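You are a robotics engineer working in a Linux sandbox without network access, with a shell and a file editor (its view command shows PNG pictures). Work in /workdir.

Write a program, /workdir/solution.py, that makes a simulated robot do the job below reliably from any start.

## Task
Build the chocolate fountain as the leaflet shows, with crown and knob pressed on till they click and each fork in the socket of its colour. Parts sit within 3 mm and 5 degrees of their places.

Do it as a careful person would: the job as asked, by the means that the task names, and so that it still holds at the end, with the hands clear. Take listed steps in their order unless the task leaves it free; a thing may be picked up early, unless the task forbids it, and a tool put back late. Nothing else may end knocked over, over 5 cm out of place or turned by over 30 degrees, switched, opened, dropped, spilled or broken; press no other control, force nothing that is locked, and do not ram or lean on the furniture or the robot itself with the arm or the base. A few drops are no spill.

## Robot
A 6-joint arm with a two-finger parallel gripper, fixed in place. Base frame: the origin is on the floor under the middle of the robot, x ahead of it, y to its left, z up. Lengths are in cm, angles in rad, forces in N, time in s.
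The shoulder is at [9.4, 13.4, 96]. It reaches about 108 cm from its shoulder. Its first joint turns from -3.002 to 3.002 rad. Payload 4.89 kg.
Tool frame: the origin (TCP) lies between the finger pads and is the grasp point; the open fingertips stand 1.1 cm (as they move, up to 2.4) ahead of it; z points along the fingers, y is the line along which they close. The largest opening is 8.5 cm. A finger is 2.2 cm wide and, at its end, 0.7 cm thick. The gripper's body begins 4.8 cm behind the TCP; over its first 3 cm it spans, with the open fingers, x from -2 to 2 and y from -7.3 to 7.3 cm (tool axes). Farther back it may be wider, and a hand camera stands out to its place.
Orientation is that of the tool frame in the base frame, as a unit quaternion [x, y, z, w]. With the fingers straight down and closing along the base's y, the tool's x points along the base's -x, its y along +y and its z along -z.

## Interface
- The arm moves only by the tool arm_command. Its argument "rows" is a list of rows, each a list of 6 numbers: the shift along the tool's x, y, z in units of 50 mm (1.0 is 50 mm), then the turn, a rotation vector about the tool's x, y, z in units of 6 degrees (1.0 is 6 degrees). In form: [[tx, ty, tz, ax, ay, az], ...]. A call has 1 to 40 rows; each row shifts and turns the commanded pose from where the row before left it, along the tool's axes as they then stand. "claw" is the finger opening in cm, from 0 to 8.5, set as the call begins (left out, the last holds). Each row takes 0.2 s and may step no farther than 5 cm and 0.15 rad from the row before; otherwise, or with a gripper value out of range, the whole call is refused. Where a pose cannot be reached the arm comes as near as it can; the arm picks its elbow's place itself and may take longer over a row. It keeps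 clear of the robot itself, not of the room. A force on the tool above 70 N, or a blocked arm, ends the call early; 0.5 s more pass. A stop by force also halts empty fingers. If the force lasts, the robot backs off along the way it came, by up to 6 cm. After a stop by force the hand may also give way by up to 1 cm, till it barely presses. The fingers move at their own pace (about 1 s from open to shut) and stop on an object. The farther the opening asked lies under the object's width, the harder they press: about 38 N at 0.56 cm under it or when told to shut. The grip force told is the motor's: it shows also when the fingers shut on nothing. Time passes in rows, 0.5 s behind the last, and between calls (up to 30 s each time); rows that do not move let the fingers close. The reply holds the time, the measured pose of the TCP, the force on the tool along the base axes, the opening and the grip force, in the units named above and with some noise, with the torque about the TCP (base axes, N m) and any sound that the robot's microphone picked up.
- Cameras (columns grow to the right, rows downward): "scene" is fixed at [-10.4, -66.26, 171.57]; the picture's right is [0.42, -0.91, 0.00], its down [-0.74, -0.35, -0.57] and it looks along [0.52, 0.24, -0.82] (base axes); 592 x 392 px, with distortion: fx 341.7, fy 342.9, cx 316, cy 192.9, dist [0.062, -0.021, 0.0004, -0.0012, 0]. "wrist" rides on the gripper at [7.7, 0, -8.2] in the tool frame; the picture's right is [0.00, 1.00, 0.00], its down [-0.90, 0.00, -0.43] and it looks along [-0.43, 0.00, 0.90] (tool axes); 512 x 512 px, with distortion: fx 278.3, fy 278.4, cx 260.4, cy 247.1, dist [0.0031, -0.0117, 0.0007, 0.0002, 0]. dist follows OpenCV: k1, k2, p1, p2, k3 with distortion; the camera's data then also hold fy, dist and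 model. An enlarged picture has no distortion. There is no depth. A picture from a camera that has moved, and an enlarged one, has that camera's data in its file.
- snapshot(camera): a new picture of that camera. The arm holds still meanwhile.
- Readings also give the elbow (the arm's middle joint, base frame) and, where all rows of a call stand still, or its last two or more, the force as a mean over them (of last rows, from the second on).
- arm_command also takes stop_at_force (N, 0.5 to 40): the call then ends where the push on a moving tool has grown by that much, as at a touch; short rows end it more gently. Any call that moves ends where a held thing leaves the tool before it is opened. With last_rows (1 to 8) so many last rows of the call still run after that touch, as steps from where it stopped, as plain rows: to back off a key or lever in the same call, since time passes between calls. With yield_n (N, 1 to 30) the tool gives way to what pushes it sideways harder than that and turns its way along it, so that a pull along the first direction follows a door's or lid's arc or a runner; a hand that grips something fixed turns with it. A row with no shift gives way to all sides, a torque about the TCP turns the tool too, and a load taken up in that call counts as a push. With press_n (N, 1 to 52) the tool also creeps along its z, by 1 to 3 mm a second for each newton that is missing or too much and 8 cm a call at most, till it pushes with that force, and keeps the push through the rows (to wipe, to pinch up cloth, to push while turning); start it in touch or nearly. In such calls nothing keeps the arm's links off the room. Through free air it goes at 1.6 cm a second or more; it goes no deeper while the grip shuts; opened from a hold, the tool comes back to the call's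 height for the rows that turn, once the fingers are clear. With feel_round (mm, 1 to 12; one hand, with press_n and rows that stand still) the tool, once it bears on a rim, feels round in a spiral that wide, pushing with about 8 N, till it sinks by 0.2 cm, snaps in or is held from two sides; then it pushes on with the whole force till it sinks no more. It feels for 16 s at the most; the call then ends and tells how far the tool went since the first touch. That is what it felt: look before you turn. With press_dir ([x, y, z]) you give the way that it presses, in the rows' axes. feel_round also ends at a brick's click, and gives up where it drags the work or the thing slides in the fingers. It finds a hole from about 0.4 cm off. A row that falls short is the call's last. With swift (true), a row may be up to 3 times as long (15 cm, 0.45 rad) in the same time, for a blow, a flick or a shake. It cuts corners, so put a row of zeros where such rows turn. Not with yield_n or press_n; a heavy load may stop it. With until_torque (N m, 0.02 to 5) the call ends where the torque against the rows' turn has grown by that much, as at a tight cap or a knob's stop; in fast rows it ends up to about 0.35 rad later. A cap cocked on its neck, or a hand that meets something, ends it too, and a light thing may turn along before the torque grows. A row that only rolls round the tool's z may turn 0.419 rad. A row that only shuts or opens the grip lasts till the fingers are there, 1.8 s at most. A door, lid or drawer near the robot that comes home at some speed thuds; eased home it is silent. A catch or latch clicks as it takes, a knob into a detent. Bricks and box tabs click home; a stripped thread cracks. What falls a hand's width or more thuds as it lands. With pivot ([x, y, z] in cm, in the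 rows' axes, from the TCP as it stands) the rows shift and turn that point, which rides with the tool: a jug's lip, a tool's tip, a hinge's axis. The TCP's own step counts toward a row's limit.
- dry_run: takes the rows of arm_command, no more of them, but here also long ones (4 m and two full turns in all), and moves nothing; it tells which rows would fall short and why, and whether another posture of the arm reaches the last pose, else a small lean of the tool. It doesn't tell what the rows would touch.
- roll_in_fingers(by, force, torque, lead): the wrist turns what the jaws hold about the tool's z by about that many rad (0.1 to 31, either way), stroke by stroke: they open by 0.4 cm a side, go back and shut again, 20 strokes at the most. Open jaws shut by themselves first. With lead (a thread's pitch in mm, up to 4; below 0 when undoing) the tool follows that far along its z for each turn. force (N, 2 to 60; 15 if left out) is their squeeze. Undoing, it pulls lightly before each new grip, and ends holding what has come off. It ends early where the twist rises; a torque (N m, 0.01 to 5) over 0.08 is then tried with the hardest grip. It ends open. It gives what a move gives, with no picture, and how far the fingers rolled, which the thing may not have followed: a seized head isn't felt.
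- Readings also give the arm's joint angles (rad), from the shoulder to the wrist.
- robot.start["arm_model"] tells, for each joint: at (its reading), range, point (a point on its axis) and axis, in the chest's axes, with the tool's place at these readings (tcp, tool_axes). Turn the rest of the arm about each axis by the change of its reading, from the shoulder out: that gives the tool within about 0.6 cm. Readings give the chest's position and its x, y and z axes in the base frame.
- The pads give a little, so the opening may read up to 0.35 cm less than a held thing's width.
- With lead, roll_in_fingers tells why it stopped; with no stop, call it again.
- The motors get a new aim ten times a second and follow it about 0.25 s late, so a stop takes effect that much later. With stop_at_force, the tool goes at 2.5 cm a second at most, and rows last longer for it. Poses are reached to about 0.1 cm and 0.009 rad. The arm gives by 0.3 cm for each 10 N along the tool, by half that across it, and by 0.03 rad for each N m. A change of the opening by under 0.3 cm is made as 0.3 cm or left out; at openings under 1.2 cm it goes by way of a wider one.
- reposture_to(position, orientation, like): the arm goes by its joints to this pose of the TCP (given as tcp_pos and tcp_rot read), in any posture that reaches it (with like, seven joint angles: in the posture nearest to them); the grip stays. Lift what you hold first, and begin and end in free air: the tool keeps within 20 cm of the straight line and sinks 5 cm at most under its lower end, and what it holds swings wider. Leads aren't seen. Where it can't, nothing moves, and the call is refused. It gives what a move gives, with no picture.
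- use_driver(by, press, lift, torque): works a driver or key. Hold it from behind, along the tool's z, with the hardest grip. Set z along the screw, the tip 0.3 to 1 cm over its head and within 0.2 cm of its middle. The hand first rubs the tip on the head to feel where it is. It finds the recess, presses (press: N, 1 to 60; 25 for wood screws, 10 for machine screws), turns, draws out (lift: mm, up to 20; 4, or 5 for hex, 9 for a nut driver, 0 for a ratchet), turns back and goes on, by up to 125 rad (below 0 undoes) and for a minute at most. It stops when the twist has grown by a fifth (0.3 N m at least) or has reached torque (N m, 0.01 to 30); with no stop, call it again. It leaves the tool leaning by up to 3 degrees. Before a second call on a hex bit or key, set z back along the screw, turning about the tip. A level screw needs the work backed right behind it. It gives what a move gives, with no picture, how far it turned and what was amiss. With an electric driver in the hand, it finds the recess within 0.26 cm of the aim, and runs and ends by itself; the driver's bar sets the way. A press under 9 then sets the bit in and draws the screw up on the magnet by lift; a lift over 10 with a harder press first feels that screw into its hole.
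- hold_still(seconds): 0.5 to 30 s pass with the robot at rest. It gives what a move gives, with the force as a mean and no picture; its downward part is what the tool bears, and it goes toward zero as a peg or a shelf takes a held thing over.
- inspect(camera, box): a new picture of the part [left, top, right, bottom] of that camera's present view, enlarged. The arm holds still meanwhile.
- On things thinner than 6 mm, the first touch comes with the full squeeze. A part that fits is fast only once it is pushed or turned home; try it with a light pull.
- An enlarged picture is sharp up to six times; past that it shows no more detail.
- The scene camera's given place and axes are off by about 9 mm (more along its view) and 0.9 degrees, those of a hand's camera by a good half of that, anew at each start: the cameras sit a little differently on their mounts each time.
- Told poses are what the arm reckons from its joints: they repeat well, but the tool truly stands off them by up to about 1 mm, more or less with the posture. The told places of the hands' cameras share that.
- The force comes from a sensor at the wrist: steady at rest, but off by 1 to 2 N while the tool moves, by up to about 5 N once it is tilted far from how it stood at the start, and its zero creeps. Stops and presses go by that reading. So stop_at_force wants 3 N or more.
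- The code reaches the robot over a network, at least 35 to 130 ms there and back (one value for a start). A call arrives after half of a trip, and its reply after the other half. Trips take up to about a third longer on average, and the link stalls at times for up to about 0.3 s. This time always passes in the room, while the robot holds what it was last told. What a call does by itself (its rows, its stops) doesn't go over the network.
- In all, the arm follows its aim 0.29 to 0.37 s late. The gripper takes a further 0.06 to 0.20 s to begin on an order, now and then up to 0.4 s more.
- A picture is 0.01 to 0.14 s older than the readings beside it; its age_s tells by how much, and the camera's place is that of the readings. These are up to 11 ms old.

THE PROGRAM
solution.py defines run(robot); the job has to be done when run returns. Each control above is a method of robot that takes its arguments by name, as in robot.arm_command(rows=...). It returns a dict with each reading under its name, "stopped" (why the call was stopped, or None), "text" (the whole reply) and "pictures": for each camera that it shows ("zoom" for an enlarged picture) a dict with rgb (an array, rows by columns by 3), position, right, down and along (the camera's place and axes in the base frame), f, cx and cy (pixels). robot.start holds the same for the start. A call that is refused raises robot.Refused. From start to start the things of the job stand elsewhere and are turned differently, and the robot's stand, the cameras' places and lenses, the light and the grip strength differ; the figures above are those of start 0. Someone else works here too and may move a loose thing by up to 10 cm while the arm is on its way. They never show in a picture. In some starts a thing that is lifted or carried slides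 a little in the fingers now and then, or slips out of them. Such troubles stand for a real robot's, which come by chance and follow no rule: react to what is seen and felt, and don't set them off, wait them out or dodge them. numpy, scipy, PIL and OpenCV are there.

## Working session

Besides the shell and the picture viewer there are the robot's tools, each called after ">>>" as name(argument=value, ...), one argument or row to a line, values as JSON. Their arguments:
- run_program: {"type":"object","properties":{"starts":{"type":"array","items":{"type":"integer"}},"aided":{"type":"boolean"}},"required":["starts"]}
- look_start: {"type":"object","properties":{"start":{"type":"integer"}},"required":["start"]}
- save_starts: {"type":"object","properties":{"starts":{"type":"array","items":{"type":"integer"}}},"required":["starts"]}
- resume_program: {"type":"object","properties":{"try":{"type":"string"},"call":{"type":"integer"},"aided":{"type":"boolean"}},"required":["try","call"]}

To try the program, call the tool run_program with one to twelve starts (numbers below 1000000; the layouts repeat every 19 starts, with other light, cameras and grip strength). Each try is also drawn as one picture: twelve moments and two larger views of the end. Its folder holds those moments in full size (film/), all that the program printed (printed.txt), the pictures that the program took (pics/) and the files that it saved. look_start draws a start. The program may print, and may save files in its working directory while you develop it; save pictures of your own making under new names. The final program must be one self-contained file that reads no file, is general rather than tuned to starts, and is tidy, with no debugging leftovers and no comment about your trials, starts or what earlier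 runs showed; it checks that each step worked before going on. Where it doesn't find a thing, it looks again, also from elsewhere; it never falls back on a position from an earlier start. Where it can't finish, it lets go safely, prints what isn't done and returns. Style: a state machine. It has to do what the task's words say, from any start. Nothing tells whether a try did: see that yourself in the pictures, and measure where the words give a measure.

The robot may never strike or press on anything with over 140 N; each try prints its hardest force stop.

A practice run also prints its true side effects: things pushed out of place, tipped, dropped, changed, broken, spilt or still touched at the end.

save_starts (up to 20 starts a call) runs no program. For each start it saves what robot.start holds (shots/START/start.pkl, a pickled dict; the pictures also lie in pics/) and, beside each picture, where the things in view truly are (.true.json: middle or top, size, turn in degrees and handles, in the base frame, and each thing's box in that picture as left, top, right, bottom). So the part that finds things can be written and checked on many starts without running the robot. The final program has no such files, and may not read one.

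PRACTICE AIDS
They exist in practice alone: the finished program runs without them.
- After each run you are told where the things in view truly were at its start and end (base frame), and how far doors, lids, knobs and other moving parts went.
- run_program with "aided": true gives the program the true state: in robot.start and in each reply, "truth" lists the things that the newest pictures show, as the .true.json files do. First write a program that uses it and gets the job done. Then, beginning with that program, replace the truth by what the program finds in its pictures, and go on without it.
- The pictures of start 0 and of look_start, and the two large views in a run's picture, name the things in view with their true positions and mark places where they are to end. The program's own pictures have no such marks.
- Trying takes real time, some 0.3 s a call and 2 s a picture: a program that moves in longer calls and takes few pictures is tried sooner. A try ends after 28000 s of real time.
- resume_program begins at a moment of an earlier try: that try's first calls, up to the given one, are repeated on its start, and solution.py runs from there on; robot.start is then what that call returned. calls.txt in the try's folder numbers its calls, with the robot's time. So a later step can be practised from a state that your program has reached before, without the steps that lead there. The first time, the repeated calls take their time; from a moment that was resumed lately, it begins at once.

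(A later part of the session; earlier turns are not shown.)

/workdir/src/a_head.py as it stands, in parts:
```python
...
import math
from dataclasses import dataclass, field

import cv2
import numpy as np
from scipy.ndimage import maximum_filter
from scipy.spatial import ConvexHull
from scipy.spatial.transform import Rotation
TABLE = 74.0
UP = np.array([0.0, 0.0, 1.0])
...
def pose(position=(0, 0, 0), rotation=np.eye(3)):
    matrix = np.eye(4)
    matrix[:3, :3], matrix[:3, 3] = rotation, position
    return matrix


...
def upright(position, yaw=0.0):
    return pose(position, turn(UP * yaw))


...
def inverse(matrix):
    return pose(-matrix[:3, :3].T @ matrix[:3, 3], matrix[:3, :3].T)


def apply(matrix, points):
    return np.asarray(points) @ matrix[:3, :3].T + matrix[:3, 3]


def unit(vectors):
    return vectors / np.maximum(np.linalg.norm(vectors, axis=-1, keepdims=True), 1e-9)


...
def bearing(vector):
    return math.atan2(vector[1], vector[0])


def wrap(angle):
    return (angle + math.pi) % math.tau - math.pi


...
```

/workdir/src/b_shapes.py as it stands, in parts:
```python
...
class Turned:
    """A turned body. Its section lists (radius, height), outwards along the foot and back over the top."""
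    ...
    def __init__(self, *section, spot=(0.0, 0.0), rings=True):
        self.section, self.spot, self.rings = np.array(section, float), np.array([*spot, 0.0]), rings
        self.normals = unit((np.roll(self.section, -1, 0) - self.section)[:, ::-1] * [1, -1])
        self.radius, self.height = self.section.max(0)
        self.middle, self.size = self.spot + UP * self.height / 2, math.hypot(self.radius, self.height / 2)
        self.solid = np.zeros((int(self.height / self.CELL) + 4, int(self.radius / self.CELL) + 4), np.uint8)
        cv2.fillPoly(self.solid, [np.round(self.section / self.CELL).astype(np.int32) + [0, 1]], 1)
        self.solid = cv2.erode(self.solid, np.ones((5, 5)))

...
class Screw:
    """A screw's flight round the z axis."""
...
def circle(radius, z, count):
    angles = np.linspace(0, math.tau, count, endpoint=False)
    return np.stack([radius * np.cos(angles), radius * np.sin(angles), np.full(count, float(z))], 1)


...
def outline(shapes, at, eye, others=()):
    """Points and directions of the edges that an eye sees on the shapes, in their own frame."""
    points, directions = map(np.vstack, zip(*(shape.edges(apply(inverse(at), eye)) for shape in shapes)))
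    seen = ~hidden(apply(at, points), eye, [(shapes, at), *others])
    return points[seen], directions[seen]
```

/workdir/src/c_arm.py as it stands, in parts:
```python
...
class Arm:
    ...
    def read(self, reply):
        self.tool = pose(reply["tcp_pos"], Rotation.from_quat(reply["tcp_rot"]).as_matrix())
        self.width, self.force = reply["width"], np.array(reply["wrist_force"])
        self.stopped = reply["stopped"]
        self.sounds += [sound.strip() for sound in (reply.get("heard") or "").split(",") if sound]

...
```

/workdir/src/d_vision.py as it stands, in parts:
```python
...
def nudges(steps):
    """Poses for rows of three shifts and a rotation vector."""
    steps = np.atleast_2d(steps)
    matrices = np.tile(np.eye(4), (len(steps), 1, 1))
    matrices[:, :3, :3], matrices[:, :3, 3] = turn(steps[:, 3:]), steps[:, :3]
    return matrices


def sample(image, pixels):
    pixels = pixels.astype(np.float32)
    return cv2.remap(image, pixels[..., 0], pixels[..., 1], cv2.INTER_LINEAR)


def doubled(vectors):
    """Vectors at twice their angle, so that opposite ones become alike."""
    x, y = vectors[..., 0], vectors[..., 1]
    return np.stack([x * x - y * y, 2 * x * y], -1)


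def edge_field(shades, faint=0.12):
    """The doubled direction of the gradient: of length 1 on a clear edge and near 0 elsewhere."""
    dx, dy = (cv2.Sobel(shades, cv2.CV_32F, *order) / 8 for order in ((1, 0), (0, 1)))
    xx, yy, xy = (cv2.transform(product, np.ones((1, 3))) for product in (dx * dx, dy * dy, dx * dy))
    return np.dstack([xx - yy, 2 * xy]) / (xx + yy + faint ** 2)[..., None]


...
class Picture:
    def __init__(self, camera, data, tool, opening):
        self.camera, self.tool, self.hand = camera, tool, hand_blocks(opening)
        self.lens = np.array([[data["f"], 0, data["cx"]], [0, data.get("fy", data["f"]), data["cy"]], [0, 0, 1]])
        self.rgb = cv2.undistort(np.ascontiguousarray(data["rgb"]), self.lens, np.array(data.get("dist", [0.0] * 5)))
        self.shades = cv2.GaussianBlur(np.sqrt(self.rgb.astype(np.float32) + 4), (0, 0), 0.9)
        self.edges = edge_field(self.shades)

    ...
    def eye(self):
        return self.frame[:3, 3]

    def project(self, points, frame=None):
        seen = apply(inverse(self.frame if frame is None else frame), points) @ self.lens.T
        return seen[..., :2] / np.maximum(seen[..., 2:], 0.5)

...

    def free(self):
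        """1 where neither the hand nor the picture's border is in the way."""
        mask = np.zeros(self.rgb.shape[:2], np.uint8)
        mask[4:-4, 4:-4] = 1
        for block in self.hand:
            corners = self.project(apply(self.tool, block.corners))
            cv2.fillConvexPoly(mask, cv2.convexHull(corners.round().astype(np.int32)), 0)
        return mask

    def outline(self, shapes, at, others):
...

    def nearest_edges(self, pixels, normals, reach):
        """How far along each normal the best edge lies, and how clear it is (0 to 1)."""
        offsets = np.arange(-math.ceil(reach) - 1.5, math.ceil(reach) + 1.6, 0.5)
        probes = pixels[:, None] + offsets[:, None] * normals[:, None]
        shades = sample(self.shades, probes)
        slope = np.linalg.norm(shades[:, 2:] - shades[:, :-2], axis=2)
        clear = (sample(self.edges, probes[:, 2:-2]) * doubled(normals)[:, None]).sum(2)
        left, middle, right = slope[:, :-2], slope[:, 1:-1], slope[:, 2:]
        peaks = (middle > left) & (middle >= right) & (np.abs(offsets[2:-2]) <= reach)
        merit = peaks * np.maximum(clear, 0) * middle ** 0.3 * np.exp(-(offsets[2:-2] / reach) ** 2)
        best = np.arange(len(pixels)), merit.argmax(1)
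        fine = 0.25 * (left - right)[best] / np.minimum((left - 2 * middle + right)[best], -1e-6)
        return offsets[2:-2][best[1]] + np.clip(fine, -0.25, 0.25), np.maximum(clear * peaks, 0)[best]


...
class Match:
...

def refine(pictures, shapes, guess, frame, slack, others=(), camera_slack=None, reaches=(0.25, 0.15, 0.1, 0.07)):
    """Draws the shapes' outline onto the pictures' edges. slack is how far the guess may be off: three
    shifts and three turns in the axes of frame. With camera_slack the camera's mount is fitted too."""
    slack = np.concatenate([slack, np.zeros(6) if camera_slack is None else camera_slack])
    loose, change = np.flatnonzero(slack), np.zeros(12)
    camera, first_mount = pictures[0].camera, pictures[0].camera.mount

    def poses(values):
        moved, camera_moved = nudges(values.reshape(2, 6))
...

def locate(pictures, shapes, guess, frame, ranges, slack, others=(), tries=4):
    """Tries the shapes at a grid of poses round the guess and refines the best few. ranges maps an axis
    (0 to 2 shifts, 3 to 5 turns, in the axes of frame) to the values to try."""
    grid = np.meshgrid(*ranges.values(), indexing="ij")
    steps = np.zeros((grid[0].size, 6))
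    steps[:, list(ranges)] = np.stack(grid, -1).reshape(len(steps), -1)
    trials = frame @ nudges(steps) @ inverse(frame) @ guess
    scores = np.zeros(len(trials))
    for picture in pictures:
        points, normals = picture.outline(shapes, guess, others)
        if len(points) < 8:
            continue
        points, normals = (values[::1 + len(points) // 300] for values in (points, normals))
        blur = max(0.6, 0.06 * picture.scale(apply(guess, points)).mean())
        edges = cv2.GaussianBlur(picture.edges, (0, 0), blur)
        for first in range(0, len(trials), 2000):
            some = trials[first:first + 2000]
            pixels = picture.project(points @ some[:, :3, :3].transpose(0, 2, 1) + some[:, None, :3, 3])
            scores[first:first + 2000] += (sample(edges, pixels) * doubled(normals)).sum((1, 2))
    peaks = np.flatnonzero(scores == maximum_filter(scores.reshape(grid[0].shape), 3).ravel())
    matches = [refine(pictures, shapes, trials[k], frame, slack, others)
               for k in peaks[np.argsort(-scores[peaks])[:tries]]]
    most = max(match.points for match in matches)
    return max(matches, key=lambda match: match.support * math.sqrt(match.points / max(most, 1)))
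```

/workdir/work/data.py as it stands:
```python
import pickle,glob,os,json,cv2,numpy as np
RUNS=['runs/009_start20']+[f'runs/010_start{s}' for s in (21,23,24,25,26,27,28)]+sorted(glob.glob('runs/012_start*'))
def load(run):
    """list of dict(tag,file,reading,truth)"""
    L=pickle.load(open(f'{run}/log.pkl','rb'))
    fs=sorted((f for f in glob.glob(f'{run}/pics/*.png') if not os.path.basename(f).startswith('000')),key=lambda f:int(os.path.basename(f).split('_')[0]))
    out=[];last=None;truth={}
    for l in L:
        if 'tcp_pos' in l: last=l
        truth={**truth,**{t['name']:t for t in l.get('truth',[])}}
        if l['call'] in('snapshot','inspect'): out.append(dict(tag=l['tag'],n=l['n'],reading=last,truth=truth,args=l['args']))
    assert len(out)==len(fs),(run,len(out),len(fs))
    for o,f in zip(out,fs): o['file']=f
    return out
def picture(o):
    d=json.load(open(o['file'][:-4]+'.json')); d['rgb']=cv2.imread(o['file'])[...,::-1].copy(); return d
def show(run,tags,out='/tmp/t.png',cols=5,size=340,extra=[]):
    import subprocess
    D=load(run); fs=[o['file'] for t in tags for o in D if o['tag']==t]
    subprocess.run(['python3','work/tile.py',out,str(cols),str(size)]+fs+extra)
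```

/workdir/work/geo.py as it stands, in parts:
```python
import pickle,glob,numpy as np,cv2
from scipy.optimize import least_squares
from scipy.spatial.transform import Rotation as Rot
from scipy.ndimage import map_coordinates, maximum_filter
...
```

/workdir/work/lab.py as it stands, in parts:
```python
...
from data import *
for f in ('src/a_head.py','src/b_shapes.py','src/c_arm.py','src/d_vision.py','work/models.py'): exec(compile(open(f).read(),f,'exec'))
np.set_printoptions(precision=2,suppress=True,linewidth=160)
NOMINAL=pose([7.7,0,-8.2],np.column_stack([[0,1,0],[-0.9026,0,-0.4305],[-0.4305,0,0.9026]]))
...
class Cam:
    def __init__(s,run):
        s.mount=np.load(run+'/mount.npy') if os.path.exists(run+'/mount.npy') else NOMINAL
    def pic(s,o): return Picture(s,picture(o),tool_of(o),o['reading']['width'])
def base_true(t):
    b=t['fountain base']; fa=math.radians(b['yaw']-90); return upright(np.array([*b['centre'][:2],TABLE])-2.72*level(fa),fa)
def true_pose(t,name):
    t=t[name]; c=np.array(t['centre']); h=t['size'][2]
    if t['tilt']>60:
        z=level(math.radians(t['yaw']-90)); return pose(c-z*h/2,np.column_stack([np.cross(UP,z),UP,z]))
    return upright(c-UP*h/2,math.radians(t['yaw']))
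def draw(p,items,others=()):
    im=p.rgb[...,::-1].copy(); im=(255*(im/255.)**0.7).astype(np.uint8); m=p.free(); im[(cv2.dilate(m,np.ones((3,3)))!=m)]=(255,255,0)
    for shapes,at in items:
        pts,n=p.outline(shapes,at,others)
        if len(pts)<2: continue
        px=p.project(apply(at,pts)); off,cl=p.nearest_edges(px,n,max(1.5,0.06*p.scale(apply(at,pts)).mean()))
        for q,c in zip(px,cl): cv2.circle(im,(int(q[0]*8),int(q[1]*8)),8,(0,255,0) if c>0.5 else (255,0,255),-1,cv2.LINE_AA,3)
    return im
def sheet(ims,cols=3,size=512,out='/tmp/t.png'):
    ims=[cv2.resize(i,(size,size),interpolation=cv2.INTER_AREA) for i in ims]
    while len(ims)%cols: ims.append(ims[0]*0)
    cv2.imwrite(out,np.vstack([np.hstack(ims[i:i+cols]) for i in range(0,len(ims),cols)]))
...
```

```bash
cd /workdir; cat > src/e_search.py <<'E'

# ---------------------------------------------------------------- searching the table

def tones(rgb):
    """Red and blue against green, and the brightness, all as logarithms."""
    red, green, blue = np.moveaxis(np.log(np.asarray(rgb, np.float32) + 8), -1, 0)
    return np.stack([red - green, blue - green, (red + green + blue) / 3], -1)


def likeness(tone, colour):
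    """From 0 to 1: how well a tone agrees with a colour, given as a tone and its spread."""
    return np.exp(-0.5 * (((tone - np.float32(colour[0])) / np.float32(colour[1])) ** 2).sum(-1))


class TopView:
    """Pictures laid onto level planes and blended: a map of a square of the table."""

    CELL = 0.25

    def __init__(self, pictures, middle, reach):
        self.pictures, self.layers = pictures, {}
        steps = np.arange(-reach, reach, self.CELL, dtype=np.float32)
        self.spots = np.dstack(np.meshgrid(middle[0] + steps, middle[1] + steps))

    def layer(self, height):
        """The edge field and the tones on the plane that high over the table."""
        if height not in self.layers:
            points = np.dstack([self.spots, np.full(self.spots.shape[:2], TABLE + height, np.float32)])
            edges, tone, total = 0, 0, 1e-3
            for picture in self.pictures:
                pixels = picture.project(points)
                steep = (picture.eye[2] - TABLE - height) / np.linalg.norm(points - picture.eye, axis=2)
                weight = (sample(picture.free(), pixels) * np.maximum(steep, 0) ** 4)[..., None].astype(np.float32)
                edges += weight * edge_field(sample(picture.shades, pixels), 0.25)
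                tone += weight * sample(picture.tones, pixels)
                total += weight
            self.layers[height] = edges / total, tone / total
        return self.layers[height]
E
sed -i 's/        self.edges = edge_field(self.shades)/        self.edges, self.tones = edge_field(self.shades), tones(self.rgb)/' src/d_vision.py
sed -i "s#'src/d_vision.py',#'src/d_vision.py','src/e_search.py',#" work/lab.py
cat > work/top.py <<'E'
exec(open('work/lab.py').read())
ims=[]
for r in RUNS[0:20:4]+[RUNS[9]]:
    D=load(r); cam=Cam(r); P=[cam.pic(o) for o in D if o['tag']=='survey']; t0=time.time()
    v=TopView(P,(55,-45),75); e,t=v.layer(0.0); print(time.time()-t0)
    g=t[...,2]-(t[...,0]+t[...,1])/3; rgb=np.exp(np.dstack([g+t[...,1],g,g+t[...,0]]))-8
    ims.append(np.clip(rgb,0,255).astype(np.uint8)[::-1])
sheet(ims,3,560)
E
python3 work/top.py
```

```text
0.17501330375671387
0.16035985946655273
0.13722753524780273
0.13739442825317383
0.13612842559814453
0.1394050121307373
```

View /tmp/t.png

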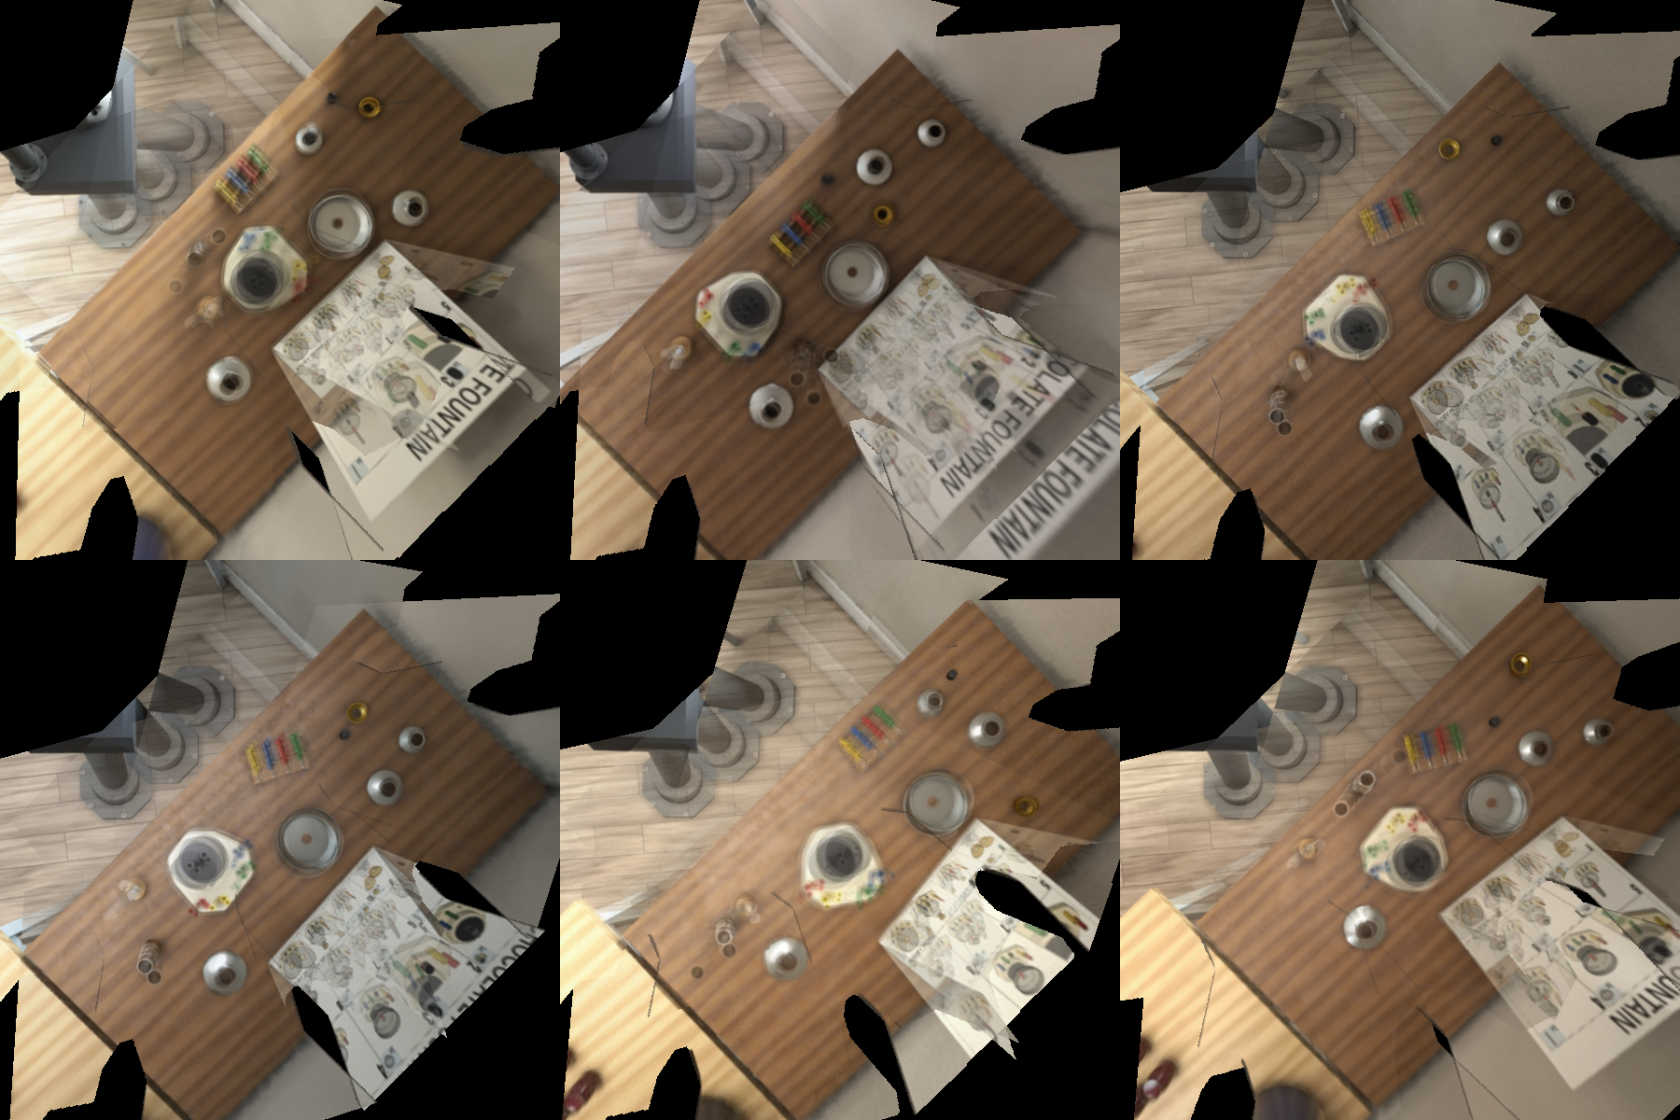

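```bash
cd /workdir; cat > src/b_things.py <<'E'

# ---------------------------------------------------------------- the parts

# A colour is a tone (see tones) and its spread.
STEEL = (0.06, -0.12, 4.8), (0.09, 0.10, 1.0)
WHITE = (0.03, -0.10, 5.3), (0.07, 0.10, 0.45)
BLACK = (0.05, -0.06, 3.8), (0.10, 0.12, 0.7)
GOLD = (0.28, -0.90, 4.3), (0.15, 0.28, 1.0)
COLOURS = {"blue": ((-0.28, 0.42, 4.6), (0.25, 0.3, 1.0)), "green": ((-0.42, -0.48, 4.5), (0.25, 0.2, 1.0)),
           "yellow": ((0.13, -1.05, 5.0), (0.12, 0.35, 0.6)), "red": ((0.92, -0.08, 4.5), (0.28, 0.2, 1.0))}

SOCKETS = [(6.4, 8.8), (10.0, 5.2), (10.0, -5.2), (6.4, -8.8)]
PIN = (10.6, 0.0)
HOUSING = [Turned((0, 2.05), (6.95, 2.05), (6.95, 3.95), (6.8, 4.25), (6.5, 4.4), (5.8, 4.4), (5.8, 4.45), (0, 4.45)),
           Turned((0, 4.47), (1.26, 4.47), (1.26, 6.77), (1.06, 7.0), (0.57, 7.0), (0.42, 6.8), (0.42, 5.2), (0, 5.2))]
BASE = HOUSING + [Turned((0.45, 2), (0.93, 2), (0.93, 6.0), (0.61, 6.0), (0.45, 5.85), spot=spot) for spot in SOCKETS]
STAND = Turned((0.5, -0.6), (2.8, -0.6), (2.8, 1.8), (0.5, 1.8))


@dataclass(eq=False)
class Part:
    """Heights are those in the part's own frame, except seat."""
    name: str
    shapes: list
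    colour: tuple
    core: np.ndarray  # points inside it, which show its colour from any side
    bulk: list        # (radius, bottom, top)
    width: float      # between the fingers
    grip: float       # the height at which it is taken
    seat: float       # the height of its foot over the table in the finished fountain
    entry: float      # how far over its seat it begins to slide on

    @property
    def height(self):
        return self.bulk[-1][2]


def tier(size, rim, bore, seat):
    collar = bore + 0.41
    shape = Turned((bore, 1.26), (rim - 0.5, 0), (rim, 0), (rim, 0.27), (collar, 1.5), (collar, 2.5), (bore, 2.5))
    return Part(f"{size} tier", [shape], STEEL, circle(rim - 0.8, 0.5, 16), [(rim, 0, 1.5), (collar, 1.5, 2.5)],
                2 * collar, 1.65, seat, 17.75 - seat)


def fork(colour):
    handle = Turned((0, 3.55), (0.65, 3.55), (0.65, 10.2), (0.58, 10.43), (0.42, 10.57), (0.2, 10.6), (0, 10.6))
    tines = Turned((0, 0), (0.36, 0), (0.36, 2.1), (0.13, 2.2), (0.13, 3.55), (0, 3.55), rings=False)
    return Part(f"{colour} dipping fork", [handle, tines], COLOURS[colour], np.outer(np.arange(3.9, 10.4, 0.4), UP),
                [(0.4, 0, 3.5), (0.65, 3.5, 10.6)], 1.3, 7.05, 2.4, 3.5)


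KNOB = Part("speed knob", [Turned((0, 0), (1.19, 0), (1.19, 1.58), (1.13, 1.72), (1.0, 1.78), (0, 1.8))],
            BLACK, circle(0.7, 1.0, 10), [(1.2, 0, 1.8)], 2.4, 0.5, 2.0, 1.0)
BASIN = Part("fountain basin",
             [Turned((1.32, 0), (6.1, 0), (7.95, 1.65), (8.0, 3.37), (7.65, 3.37), (7.6, 1.68), (6.0, 0.28), (1.32, 0.28))],
             STEEL, circle(4.0, 0.2, 16), [(8.0, 0, 3.4)], 0.4, 1.8, 4.5, 2.5)
AUGER = Part("auger",
             [Turned((0, 0), (0.37, 0), (0.37, 1.8), (0.9, 1.8), (0.9, 2.05), (0.44, 2.05), (0.44, 12.65), (0.3, 12.8),
                     (0, 12.8)), Screw(1.11, 2.3, 12.55, 1.63)],
             WHITE, np.outer([3.9, 7.4, 10.4, 12.4], UP), [(1.1, 0, 12.8)], 2.2, 7.5, 5.2, 1.8)
COLUMN = Part("fountain column",
              [Turned((1.32, 0), (2.38, 0), (2.38, 4.55), (2.13, 4.8), (2.13, 7.8), (1.88, 8.03), (1.88, 10.89),
                      (1.62, 11.1), (1.62, 14.15), (1.32, 14.15))],
              STEEL, circle(1.47, 14.0, 10), [(2.38, 0, 4.7), (2.13, 4.7, 7.9), (1.88, 7.9, 11.0), (1.62, 11.0, 14.2)],
              3.75, 8.4, 4.8, 13.2)
CROWN = Part("fountain crown",
             [Turned((1.7, 0), (2.05, 0), (2.05, 0.7), (2.6, 1.3), (2.6, 2.2), (2.3, 2.2), (2.19, 1.43), (1.34, 1.1),
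                     (1.34, 0.75), (1.7, 0.75))],
             GOLD, circle(2.1, 1.2, 12), [(2.6, 0, 2.2)], 5.2, 1.0, 18.2, 0.8)
TIERS = [tier("large", 5.86, 2.19, 8.55), tier("medium", 4.77, 1.94, 11.75), tier("small", 3.73, 1.69, 14.75)]
FORKS = [fork(colour) for colour in COLOURS]
ORDER = [KNOB, BASIN, AUGER, COLUMN, *TIERS, CROWN, *FORKS]
E
python3 - <<'E'
s=open('/workdir/src/b_shapes.py').read()
s=s.replace('''        self.radius, self.height = self.section.max(0)
        self.middle, self.size = self.spot + UP * self.height / 2, math.hypot(self.radius, self.height / 2)
        self.solid = np.zeros((int(self.height / self.CELL) + 4, int(self.radius / self.CELL) + 4), np.uint8)
''','''        self.radius, self.height = self.section.max(0)
        self.middle, self.size = self.spot + UP * self.height / 2, math.hypot(self.radius, self.height / 2)
        self.solid = np.zeros((int(self.height / self.CELL) + 4, int(self.radius / self.CELL) + 4), np.uint8)
''')
open('/workdir/src/b_shapes.py','w').write(s)
s=open('/workdir/src/d_vision.py').read()
s=s.replace('''    def free(self):
''','''    @cached_property
    def free(self):
''').replace('''        return mask
''','''        return cv2.erode(mask, np.ones((9, 9)))
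''').replace("        mask[4:-4, 4:-4] = 1\n","        mask[1:-1, 1:-1] = 1\n")
open('/workdir/src/d_vision.py','w').write(s)
s=open('/workdir/src/a_head.py').read()
s=s.replace("from dataclasses import dataclass, field\n","from dataclasses import dataclass\nfrom functools import cached_property\n")
open('/workdir/src/a_head.py','w').write(s)
s=open('/workdir/work/lab.py').read()
s=s.replace("'src/b_shapes.py',","'src/b_shapes.py','src/b_things.py',").replace(",'work/models.py'","").replace("p.free()","p.free")+"\nNAMED={p.name:p for p in ORDER}\n"
open('/workdir/work/lab.py','w').write(s)
s=open('/workdir/src/e_search.py').read()
s=s.replace("picture.free()","picture.free")
s+='''
    def gather(self, points, weights, maps):
        """For each spot, the mean of weights times maps(layer) at the points, counted from that spot."""
        half = int(np.abs(points[:, :2]).max() / self.CELL) + 2
        heights, total = np.round((points[:, 2] - TABLE) * 2) / 2, 0
        for height in np.unique(heights):
            kernel = np.zeros((2 * half + 1, 2 * half + 1, weights.shape[1]), np.float32)
            column, row = (np.round(points[heights == height, :2] / self.CELL).astype(int) + half).T
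            np.add.at(kernel, (row, column), weights[heights == height] / len(points))
            for k, values in enumerate(maps(*self.layer(height))):
                total += cv2.filter2D(values, -1, kernel[..., k], borderType=cv2.BORDER_CONSTANT)
        return total

    def edge_match(self, points, directions):
        return self.gather(points, -doubled(directions), lambda edges, _: cv2.split(edges))

    def colour_match(self, points, colour):
        return self.gather(points, np.ones((len(points), 1)), lambda _, tone: [likeness(tone, colour)])

    def match(self, shapes, at, core, colour):
        """The edge and colour matches of shapes that rest like this, for each spot."""
        points, directions = outline(shapes, at, apply(at, [0, 0, 0]) + [0.1, 0, 500])
        return (self.edge_match(apply(at, points), directions @ at[:3, :3].T),
                self.colour_match(apply(at, core), colour))
'''
open('/workdir/src/e_search.py','w').write(s)
E
cat > work/s1.py <<'E'
exec(open('work/lab.py').read())
from collections import defaultdict
res=defaultdict(list)
for r in RUNS:
    D=load(r); cam=Cam(r); P=[cam.pic(o) for o in D if o['tag']=='survey']; t0=time.time(); T=[o for o in D if o['tag']=='calib'][0]['truth']
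    v=TopView(P,(55,-45),62); out={}
    for part in ORDER[:8]:
        if part.name not in T: continue
        tp=true_pose(T,part.name); at=upright((0,0,TABLE+(0.6 if part is AUGER else 0)))
        e,c=v.match(part.shapes+([Turned((0.5,0),(2.8,0),(2.8,1.8),(0.5,1.8))] if part is AUGER else []),at,part.core,part.colour)
        out[part.name]=(e.astype(np.float16),c.astype(np.float16),tp[:2,3])
    pickle.dump((out,v.spots,T),open(f'/tmp/s_{r[-2:]}.pkl','wb'))
print(time.time()-t0)
E
python3 work/s1.py
cat > work/s2.py <<'E'
exec(open('work/lab.py').read())
from collections import defaultdict
res=defaultdict(list)
for r in RUNS:
    out,spots,T=pickle.load(open(f'/tmp/s_{r[-2:]}.pkl','rb'))
    for n,(e,c,tp) in out.items():
        e=e.astype(float); c=c.astype(float); s=e*(0.5+0.5*c) if n in('fountain column',) else e*(0.2+0.8*c)
        d=np.linalg.norm(spots-tp,axis=2); i=np.unravel_index(np.where(d<1.5,s,-1).argmax(),s.shape); j=np.unravel_index(np.where(d>2,s,-1).argmax(),s.shape)
        near=min(T,key=lambda k:np.linalg.norm(spots[j]-T[k]['centre'][:2]))
        res[n].append((s[i],e[i],c[i],d[i],s[j],s[j]/s[i],near))
for n,v in res.items():
    a=np.array([x[:6] for x in v]); print(f'{n:16s} min',a.min(0)[:3],'med',np.median(a,0),'max',a.max(0)[3:],[x[6] for x in sorted(v,key=lambda x:-x[5])[:3]])
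E
python3 work/s2.py
```

```text
3.757640838623047
speed knob       min [0.06 0.32 0.  ] med [0.44 0.64 0.75 0.21 0.42 0.92] max [1.3  0.58 7.42] ['leaflet', 'leaflet', 'leaflet']
fountain basin   min [0.52 0.56 0.56] med [0.73 0.81 0.91 0.15 0.34 0.46] max [0.83 0.43 0.69] ['fountain base', 'fountain basin', 'fountain base']
auger            min [0.15 0.15 0.43] med [0.23 0.34 0.74 0.31 0.14 0.59] max [0.74 0.19 1.01] ['fountain column', 'leaflet', 'fountain column']
fountain column  min [0.13 0.18 0.33] med [0.28 0.33 0.76 0.25 0.23 0.88] max [0.57 0.29 1.6 ] ['leaflet', 'auger', 'auger']
large tier       min [0.41 0.49 0.6 ] med [0.55 0.7  0.76 0.25 0.3  0.54] max [0.72 0.38 0.75] ['leaflet', 'leaflet', 'speed knob']
medium tier      min [0.41 0.56 0.6 ] med [0.54 0.67 0.77 0.29 0.45 0.78] max [0.78 0.56 1.08] ['large tier', 'large tier', 'large tier']
small tier       min [0.38 0.57 0.45] med [0.51 0.68 0.66 0.26 0.45 0.89] max [0.65 0.54 1.19] ['large tier', 'medium tier', 'medium tier']
fountain crown   min [0.36 0.5  0.65] med [0.6  0.73 0.79 0.26 0.15 0.24] max [1.1  0.18 0.37] ['medium tier', 'yellow dipping fork', 'fountain crown']
```

```bash
cd /workdir; python3 - <<'E'
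s=open('src/d_vision.py').read()
a=s.index("def refine("); b=s.index("def locate(")
s=s[:a]+'''def refine(pictures, shapes, guess, frame, slack, others=()):
    """Draws the shapes' outline onto the pictures' edges. slack is how far the guess may be off: three
    shifts and three turns in the axes of frame."""
    loose, change = np.flatnonzero(slack), np.zeros(6)
    prior = np.array(slack, float)[loose] ** -2
    for reach in (0.25, 0.15, 0.1, 0.07, None):
        at, *trials = frame @ nudges([change, *(change + 1e-4 * np.eye(6)[loose])]) @ inverse(frame) @ guess
        rows = []
        for picture in pictures:
            points, normals = picture.outline(shapes, at, others)
            if len(points) < 8:
                continue
            pixels, scale = picture.project(apply(at, points)), picture.scale(apply(at, points)).mean()
            offsets, clear = picture.nearest_edges(pixels, normals, max(1.5, (reach or 0.06) * scale))
            slopes = [((picture.project(apply(trial, points)) - pixels) * normals).sum(1) / 1e-4 for trial in trials]
            rows.append(np.column_stack([clear, np.column_stack([offsets, *slopes]) / max(0.5, 0.03 * scale)]))
        if not rows:
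            return Match(guess, 0.0, 0)
        table = np.vstack(rows)
        clear, offsets, slopes = table[:, 0], table[:, 1], table[:, 2:]
        if reach is None:
            return Match(at, float((clear > 0.5).mean()), len(clear))
        step = np.zeros(len(loose))
        for softness in (16, 6, 2, 1):
            weights = 0.1 * clear ** 2 / (1 + (offsets - slopes @ step) ** 2 / softness)
            step = np.linalg.solve(slopes.T * weights @ slopes + np.diag(prior),
                                   slopes.T * weights @ offsets - prior * change[loose])
        change[loose] += step


'''+s[b:]
s=s.replace('''def doubled(''','''def span(reach, step):
    count = round(reach / step)
    return np.arange(-count, count + 1) * step


def doubled(''')
open('src/d_vision.py','w').write(s)
s=open('src/a_head.py').read()
s=s.replace("from scipy.spatial import ConvexHull","from scipy.optimize import least_squares\nfrom scipy.spatial import ConvexHull")
open('src/a_head.py','w').write(s)
s=open('src/e_search.py').read()
s+='''
    def peaks(self, scores, count):
        """The best spots, on the table, and their scores."""
        found = np.flatnonzero(scores == cv2.dilate(scores, np.ones((11, 11))))
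        found = found[np.argsort(-scores.ravel()[found])[:count]]
        return [(np.array([*self.spots.reshape(-1, 2)[k], 0.0]), scores.ravel()[k]) for k in found]


def base_middle(base):
    return apply(base, [2.7, 0, 4])


def sight_base(picture, guess, reach, yaws):
    """Fits the base in one picture, letting it be off in all the ways that a wrong camera mount would show."""
    middle = base_middle(guess)
    frame = pose(middle, Rotation.align_vectors(picture.eye - middle, UP)[0].as_matrix())
    ranges = {0: span(reach, 0.2), 1: span(reach, 0.2), 2: span(2.1, 0.7), 5: yaws}
    return locate([picture], BASE, guess, frame, ranges, [1, 1, 1, 0.02, 0.02, 0.03])


def find_base(pictures):
    """The base's pose, as well as single pictures tell it: its round housing first, then how it is turned."""
    matches = []
    for picture in pictures:
        view = TopView([picture], *WORKPLACE)
        edges, cream = view.match(HOUSING, upright(UP * TABLE), circle(6.4, 4.2, 24), WHITE)
        for spot, score in view.peaks(edges * (0.2 + cream), 1):
            guess = upright(spot + UP * TABLE)
            yaws = span(math.pi, 0.02)
            scores = [picture.agreement(BASE[2:], guess @ upright((0, 0, 0), yaw)) for yaw in yaws[::2]]
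            guess = guess @ upright((0, 0, 0), yaws[::2][np.argmax(scores)])
            matches.append(sight_base(picture, guess, 0.8, span(0.06, 0.03)))
    return matches


def calibrate(camera, sightings, guess):
    """Corrects the camera's mount so that the sightings (picture, match) of the base agree; returns its pose."""
    marks, told = np.vstack([circle(7, 4, 6), [(*spot, 6) for spot in SOCKETS]]), camera.mount

    def poses(values):
        return guess @ upright((*values[:2], 0), values[2]), told @ nudges(values[3:])[0]

    def misfit(values):
        base, mount = poses(values)
        errors = [values[3:] / [1, 1, 1.5, 0.02, 0.02, 0.02]]
        for picture, match in sightings:
            seen = apply(match.at, marks)
            error = picture.project(apply(base, marks), picture.tool @ mount) - picture.project(seen)
            errors.append(error.ravel() / max(1.0, 0.1 * picture.scale(seen).mean()))
        return np.concatenate(errors)

    base, camera.mount = poses(least_squares(misfit, np.zeros(9), loss="soft_l1").x)
    return base
'''
s=s.replace("def tones(rgb)","WORKPLACE = (55.0, -45.0), 70.0\n\n\ndef tones(rgb)")
open('src/e_search.py','w').write(s)
s=open('src/d_vision.py').read()
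s=s.replace('''    def nearest_edges(''','''    def agreement(self, shapes, at):
        points, normals = self.outline(shapes, at, ())
        if len(points) < 8:
            return 0.0
        return (sample(self.edges, self.project(apply(at, points))[None])[0] * doubled(normals)).sum()

    def nearest_edges(''')
open('src/d_vision.py','w').write(s)
E
cat > work/b1.py <<'E'
exec(open('work/lab.py').read())
for r in RUNS[:20:2]:
    D=load(r); cam=Cam(r); cam.mount=NOMINAL; P=[cam.pic(o) for o in D if o['tag']=='survey']; t0=time.time(); B=base_true([o for o in D if o['tag']=='calib'][0]['truth'])
    M=find_base(P)
    print(r[-2:],' | '.join(f"{m.support:.2f} {m.points} d{np.linalg.norm(m.at[:2,3]-B[:2,3]):.1f} y{math.degrees(wrap(bearing(m.at[:3,0])-bearing(B[:3,0]))):.0f}" for m in M),round(time.time()-t0,1))
E
python3 work/b1.py
```

```text
20 0.79 883 d0.6 y-0 | 0.75 932 d0.7 y-1 | 0.82 899 d0.6 y-1 | 0.52 903 d0.6 y-109 | 0.83 937 d0.6 y-1 | 0.81 889 d0.5 y-1 7.9
23 0.30 841 d9.7 y82 | 0.35 798 d33.0 y63 | 0.75 631 d0.5 y-1 | 0.82 931 d0.2 y-1 | 0.77 921 d0.2 y-1 | 0.33 921 d36.4 y113 | 0.80 917 d0.3 y-1 10.0
25 0.30 845 d3.4 y-126 | 0.80 639 d0.8 y-0 | 0.76 945 d0.4 y-0 | 0.73 957 d0.4 y-0 | 0.79 703 d0.6 y-1 | 0.31 929 d30.1 y-118 | 0.79 723 d0.5 y-1 8.9
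27 0.83 892 d0.5 y0 | 0.81 886 d0.5 y0 | 0.81 830 d0.6 y0 | 0.88 755 d0.4 y1 | 0.88 938 d0.4 y0 | 0.37 930 d23.9 y19 | 0.87 936 d0.3 y1 9.1
22 0.30 908 d10.1 y3 | 0.79 874 d0.6 y0 | 0.86 843 d0.3 y1 | 0.82 939 d0.5 y0 | 0.86 938 d0.7 y0 | 0.30 923 d29.5 y30 7.8
30 0.24 844 d22.0 y-49 | 0.86 564 d0.5 y-0 | 0.79 444 d0.2 y-0 | 0.89 923 d0.4 y-0 | 0.89 924 d0.4 y-0 | 0.31 917 d23.7 y-95 9.0
32 0.37 683 d2.9 y170 | 0.85 798 d0.3 y0 | 0.87 926 d0.7 y0 | 0.86 901 d0.5 y0 | 0.77 868 d0.2 y0 | 0.30 923 d29.9 y-169 7.5
34 0.79 914 d1.0 y0 | 0.79 929 d0.8 y0 | 0.73 919 d0.3 y0 | 0.32 780 d36.3 y-130 | 0.75 931 d0.9 y0 | 0.29 950 d27.5 y167 7.4
36 0.80 758 d0.5 y0 | 0.84 925 d0.6 y0 | 0.78 886 d0.7 y0 | 0.83 780 d0.7 y1 | 0.82 913 d0.9 y1 | 0.82 639 d0.9 y0 8.0
38 0.86 807 d0.2 y-0 | 0.87 927 d0.2 y-0 | 0.81 919 d0.2 y0 | 0.87 681 d0.2 y0 | 0.83 932 d0.2 y-0 | 0.40 940 d26.6 y146 7.3
```

```bash
cd /workdir; python3 - <<'E'
s=open('src/d_vision.py').read()
a=s.index("    def agreement("); b=s.index("    def nearest_edges(")
s=s[:a]+s[b:]
open('src/d_vision.py','w').write(s)
s=open('src/e_search.py').read()
a=s.index("def find_base("); b=s.index("def calibrate(")
s=s[:a]+'''def spot_base(picture):
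    """The best fit of the base in one picture: first its round housing, then the turn that suits its sockets."""
    view = TopView([picture], *WORKPLACE)
    edges, cream = view.match(HOUSING, upright(UP * TABLE), circle(6.4, 4.2, 24), WHITE)
    hub = view.peaks(edges * (0.2 + cream), 1)[0][0] + UP * TABLE
    ring = circle(0.93, TABLE + 6, 24)
    rings = view.edge_match(ring, unit(np.cross(UP, ring)))
    colourful = sum(view.colour_match(ring * [0.8, 0.8, 1], colour) for colour in COLOURS.values())
    guesses = [upright(hub, yaw) for yaw in span(math.pi, 0.03)]
    sockets = np.array([apply(guess, np.pad(SOCKETS, ((0, 0), (0, 1)))) for guess in guesses])
    scores = view.read(cv2.dilate(rings + colourful, np.ones((3, 3))), sockets).sum(1)
    return sight_base(picture, guesses[scores.argmax()], 0.8, span(0.06, 0.03))


'''+s[b:]
s=s.replace('''    def peaks(''','''    def read(self, scores, points):
        return sample(scores, (points[..., :2] - self.spots[0, 0]) / self.CELL)

    def peaks(''')
open('src/e_search.py','w').write(s)
E
cat > work/cal.py <<'E'
exec(open('work/lab.py').read())
for r in RUNS:
    D=load(r); cam=Cam(r); cam.mount=NOMINAL; P=[cam.pic(o) for o in D if o['tag']=='survey']; t0=time.time(); C=[o for o in D if o['tag']=='calib']; B=base_true(C[0]['truth'])
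    M=[(p,spot_base(p)) for p in P]; G=[(p,m) for p,m in M if m.support>0.62 and m.points>500]; g=max(G,key=lambda s:s[1].support*s[1].points)[1].at; g=upright((*g[:2,3],TABLE),bearing(g[:3,0])); t1=time.time()
    Z=[(p,sight_base(p,g,2.4,span(.06,.03))) for p in map(cam.pic,C)]
    b=calibrate(cam,G+Z,g); e=inverse(NOMINAL)@cam.mount; old=inverse(np.load(r+'/mount.npy'))@cam.mount
    S=[refine([p],BASE,b,b,[.5,.5,0,0,0,.02]) for p,_ in G+Z]
    np.save(r+'/mount2.npy',cam.mount); np.save(r+'/base2.npy',b)
    print(r[-2:],len(G),np.array([m.support for _,m in Z]),b[:2,3]-B[:2,3],round(math.degrees(wrap(bearing(b[:3,0])-bearing(B[:3,0]))),1),e[:3,3],np.degrees(Rotation.from_matrix(e[:3,:3]).as_rotvec()),'vs old',old[:3,3],'res',np.round(max(np.linalg.norm(m.at[:2,3]-b[:2,3]) for m in S),2),round(t1-t0,1),round(time.time()-t1,1))
E
python3 work/cal.py
```

```text
20 5 [0.87 0.85 0.88] [ 0.01 -0.1 ] -0.3 [ 0.42 -0.02 -0.04] [ 0.27  0.05 -0.26] vs old [ 0.33 -0.09  0.  ] res 0.11 3.9 2.4
21 6 [0.92 0.89 0.93] [-0.15 -0.01] 0.4 [0.2  0.26 1.03] [-0.21  0.17 -0.42] vs old [-0.06 -0.15  0.07] res 0.09 4.7 2.2
23 3 [0.93 0.91 0.93] [-0.02  0.07] -0.2 [ 0.01 -0.42  0.45] [-0.15  0.14 -0.65] vs old [-0.02 -0.11 -0.01] res 0.04 4.9 2.2
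24 5 [0.95 0.95 0.94] [ 0.01 -0.04] 0.1 [-0.39  0.44  1.02] [-0.63  0.12 -0.3 ] vs old [-0.41 -0.05  0.  ] res 0.08 4.5 2.4
25 5 [0.87 0.87 0.88] [-0.04  0.02] 0.1 [ 0.   -0.07 -0.19] [-0.54  0.4  -0.39] vs old [ 0.   -0.09 -0.03] res 0.11 5.0 2.2
26 3 [0.91 0.9  0.94] [-0.02 -0.03] -0.3 [0.17 0.37 0.73] [ 0.15  0.39 -0.12] vs old [-0.08 -0.09 -0.01] res 0.05 4.5 2.0
27 6 [0.96 0.92 0.97] [-0.03  0.02] 0.1 [ 0.02 -0.72  0.17] [-0.53 -0.63  0.23] vs old [ 0.13 -0.05 -0.01] res 0.07 4.5 2.2
28 6 [0.94 0.91 0.95] [-0.07  0.02] 0.3 [-0.29 -0.3  -1.18] [ 0.03  0.33 -0.66] vs old [-0.3  -0.03 -0.02] res 0.1 4.6 2.3
22 4 [0.94 0.91 0.95] [0.06 0.08] 0.2 [-0.07 -0.01 -0.43] [0.44 0.43 0.43] vs old [-0.09 -0.05 -0.01] res 0.06 4.3 2.4
29 5 [0.93 0.89 0.92] [0.03 0.05] -0.2 [-0.04  0.15  1.4 ] [-0.28  0.18  0.36] vs old [-0.05 -0.14  0.05] res 0.09 3.8 2.3
30 2 [0.96 0.93 0.96] [ 0.06 -0.05] -0.5 [ 0.1  -0.25  0.23] [-0.57  0.13  0.26] vs old [-0.04 -0.04  0.01] res 0.02 4.6 1.8
31 4 [0.88 0.88 0.92] [0.03 0.09] 0.3 [0.51 0.07 0.45] [-0.49  0.35  0.23] vs old [-0.16 -0.1   0.02] res 0.08 4.2 2.3
32 4 [0.95 0.93 0.95] [0.03 0.01] -0.2 [-0.16  0.34 -0.4 ] [-0.23 -0.13  0.55] vs old [ 0.03 -0.14 -0.02] res 0.06 4.3 2.3
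33 3 [0.87 0.89 0.87] [-0.05  0.03] -0.3 [-0.59 -0.21  0.47] [0.09 0.53 0.03] vs old [-0.07 -0.27  0.04] res 0.05 3.8 1.9
34 4 [0.9  0.86 0.89] [-0.05 -0.09] -0.5 [ 0.05 -0.11 -0.31] [0.35 0.27 0.59] vs old [ 0.11 -0.02  0.02] res 0.11 4.3 2.3
35 3 [0.91 0.86 0.92] [0.   0.03] -0.4 [ 0.28 -0.15 -0.71] [-0.06  0.22  0.01] vs old [ 0.33 -0.16  0.09] res 0.03 4.5 2.2
36 6 [0.94 0.89 0.95] [ 0.   -0.07] 0.5 [ 0.17  0.04 -1.15] [ 0.3  -0.23 -0.09] vs old [-0.38 -0.01  0.04] res 0.15 3.8 2.4
37 4 [0.94 0.91 0.95] [-0.02 -0.08] -0.1 [ 0.03 -0.15  0.63] [-0.08 -0.32  0.45] vs old [-0.27 -0.13  0.  ] res 0.08 3.9 2.3
38 5 [0.92 0.89 0.95] [-0.03 -0.07] -0.1 [-0.1   0.    0.28] [ 0.07 -0.2   0.01] vs old [-0.03 -0.05 -0.  ] res 0.06 4.2 2.2
42 4 [0.97 0.93 0.93] [0.04 0.03] -0.3 [-0.73  0.06  0.51] [ 0.22  0.06 -0.46] vs old [-0.27 -0.07  0.02] res 0.07 4.3 2.2
```

```bash
cd /workdir; sed -i "s#s.mount=np.load(run+'/mount.npy') if os.path.exists(run+'/mount.npy') else NOMINAL#f=run+'/'+os.environ.get('M','mount2')+'.npy'; s.mount=np.load(f) if os.path.exists(f) else NOMINAL#" work/lab.py; echo "SHAPES={p.name:p.shapes for p in ORDER}" >> work/lab.py
for M in mount mount2; do echo $M; M=$M python3 work/parts.py near 'speed knob' 'small tier' 'fountain crown' & M=$M python3 work/parts.py look 'speed knob' 'small tier' 'fountain crown' | sed 's/^/L /' ; wait; done
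```

```text
mount
L speed knob 20 mean [-0.01  0.02 -0.01] sd [0.06 0.11 0.02] max [0.13 0.2  0.09] support [0.96 0.96 1.   1.  ] pts 69
L small tier 20 mean [-0.07  0.02  0.01] sd [0.05 0.12 0.02] max [0.16 0.31 0.08] support [0.81 0.82 0.88 0.92] pts 211
L fountain crown 20 mean [-0.02  0.03  0.  ] sd [0.06 0.11 0.01] max [0.13 0.23 0.06] support [0.84 0.94 0.98 1.  ] pts 229
speed knob 20 mean [-0.01  0.01 -0.  ] sd [0.06 0.1  0.02] max [0.12 0.19 0.07] support [0.9  0.92 1.   1.  ] pts 66
small tier 20 mean [-0.08  0.02  0.01] sd [0.06 0.11 0.02] max [0.18 0.28 0.09] support [0.84 0.85 0.91 0.95] pts 210
fountain crown 20 mean [-0.03  0.02  0.  ] sd [0.05 0.11 0.02] max [0.13 0.2  0.07] support [0.91 0.92 0.96 0.99] pts 236
mount2
L speed knob 20 mean [ 0.04 -0.01 -0.01] sd [0.07 0.06 0.03] max [0.19 0.14 0.11] support [0.96 0.97 1.   1.  ] pts 69
L small tier 20 mean [-0.02 -0.01  0.01] sd [0.06 0.08 0.01] max [0.14 0.24 0.04] support [0.81 0.85 0.88 0.93] pts 211
L fountain crown 20 mean [ 0.03 -0.    0.  ] sd [0.07 0.07 0.02] max [0.13 0.17 0.06] support [0.86 0.95 0.98 1.  ] pts 230
speed knob 20 mean [ 0.05 -0.02 -0.01] sd [0.08 0.07 0.03] max [0.2  0.17 0.12] support [0.88 0.89 1.   1.  ] pts 66
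small tier 20 mean [-0.01 -0.01  0.  ] sd [0.07 0.08 0.01] max [0.15 0.24 0.04] support [0.85 0.86 0.91 0.95] pts 210
fountain crown 20 mean [ 0.04 -0.01  0.  ] sd [0.07 0.07 0.02] max [0.17 0.21 0.07] support [0.89 0.93 0.96 0.99] pts 234
```

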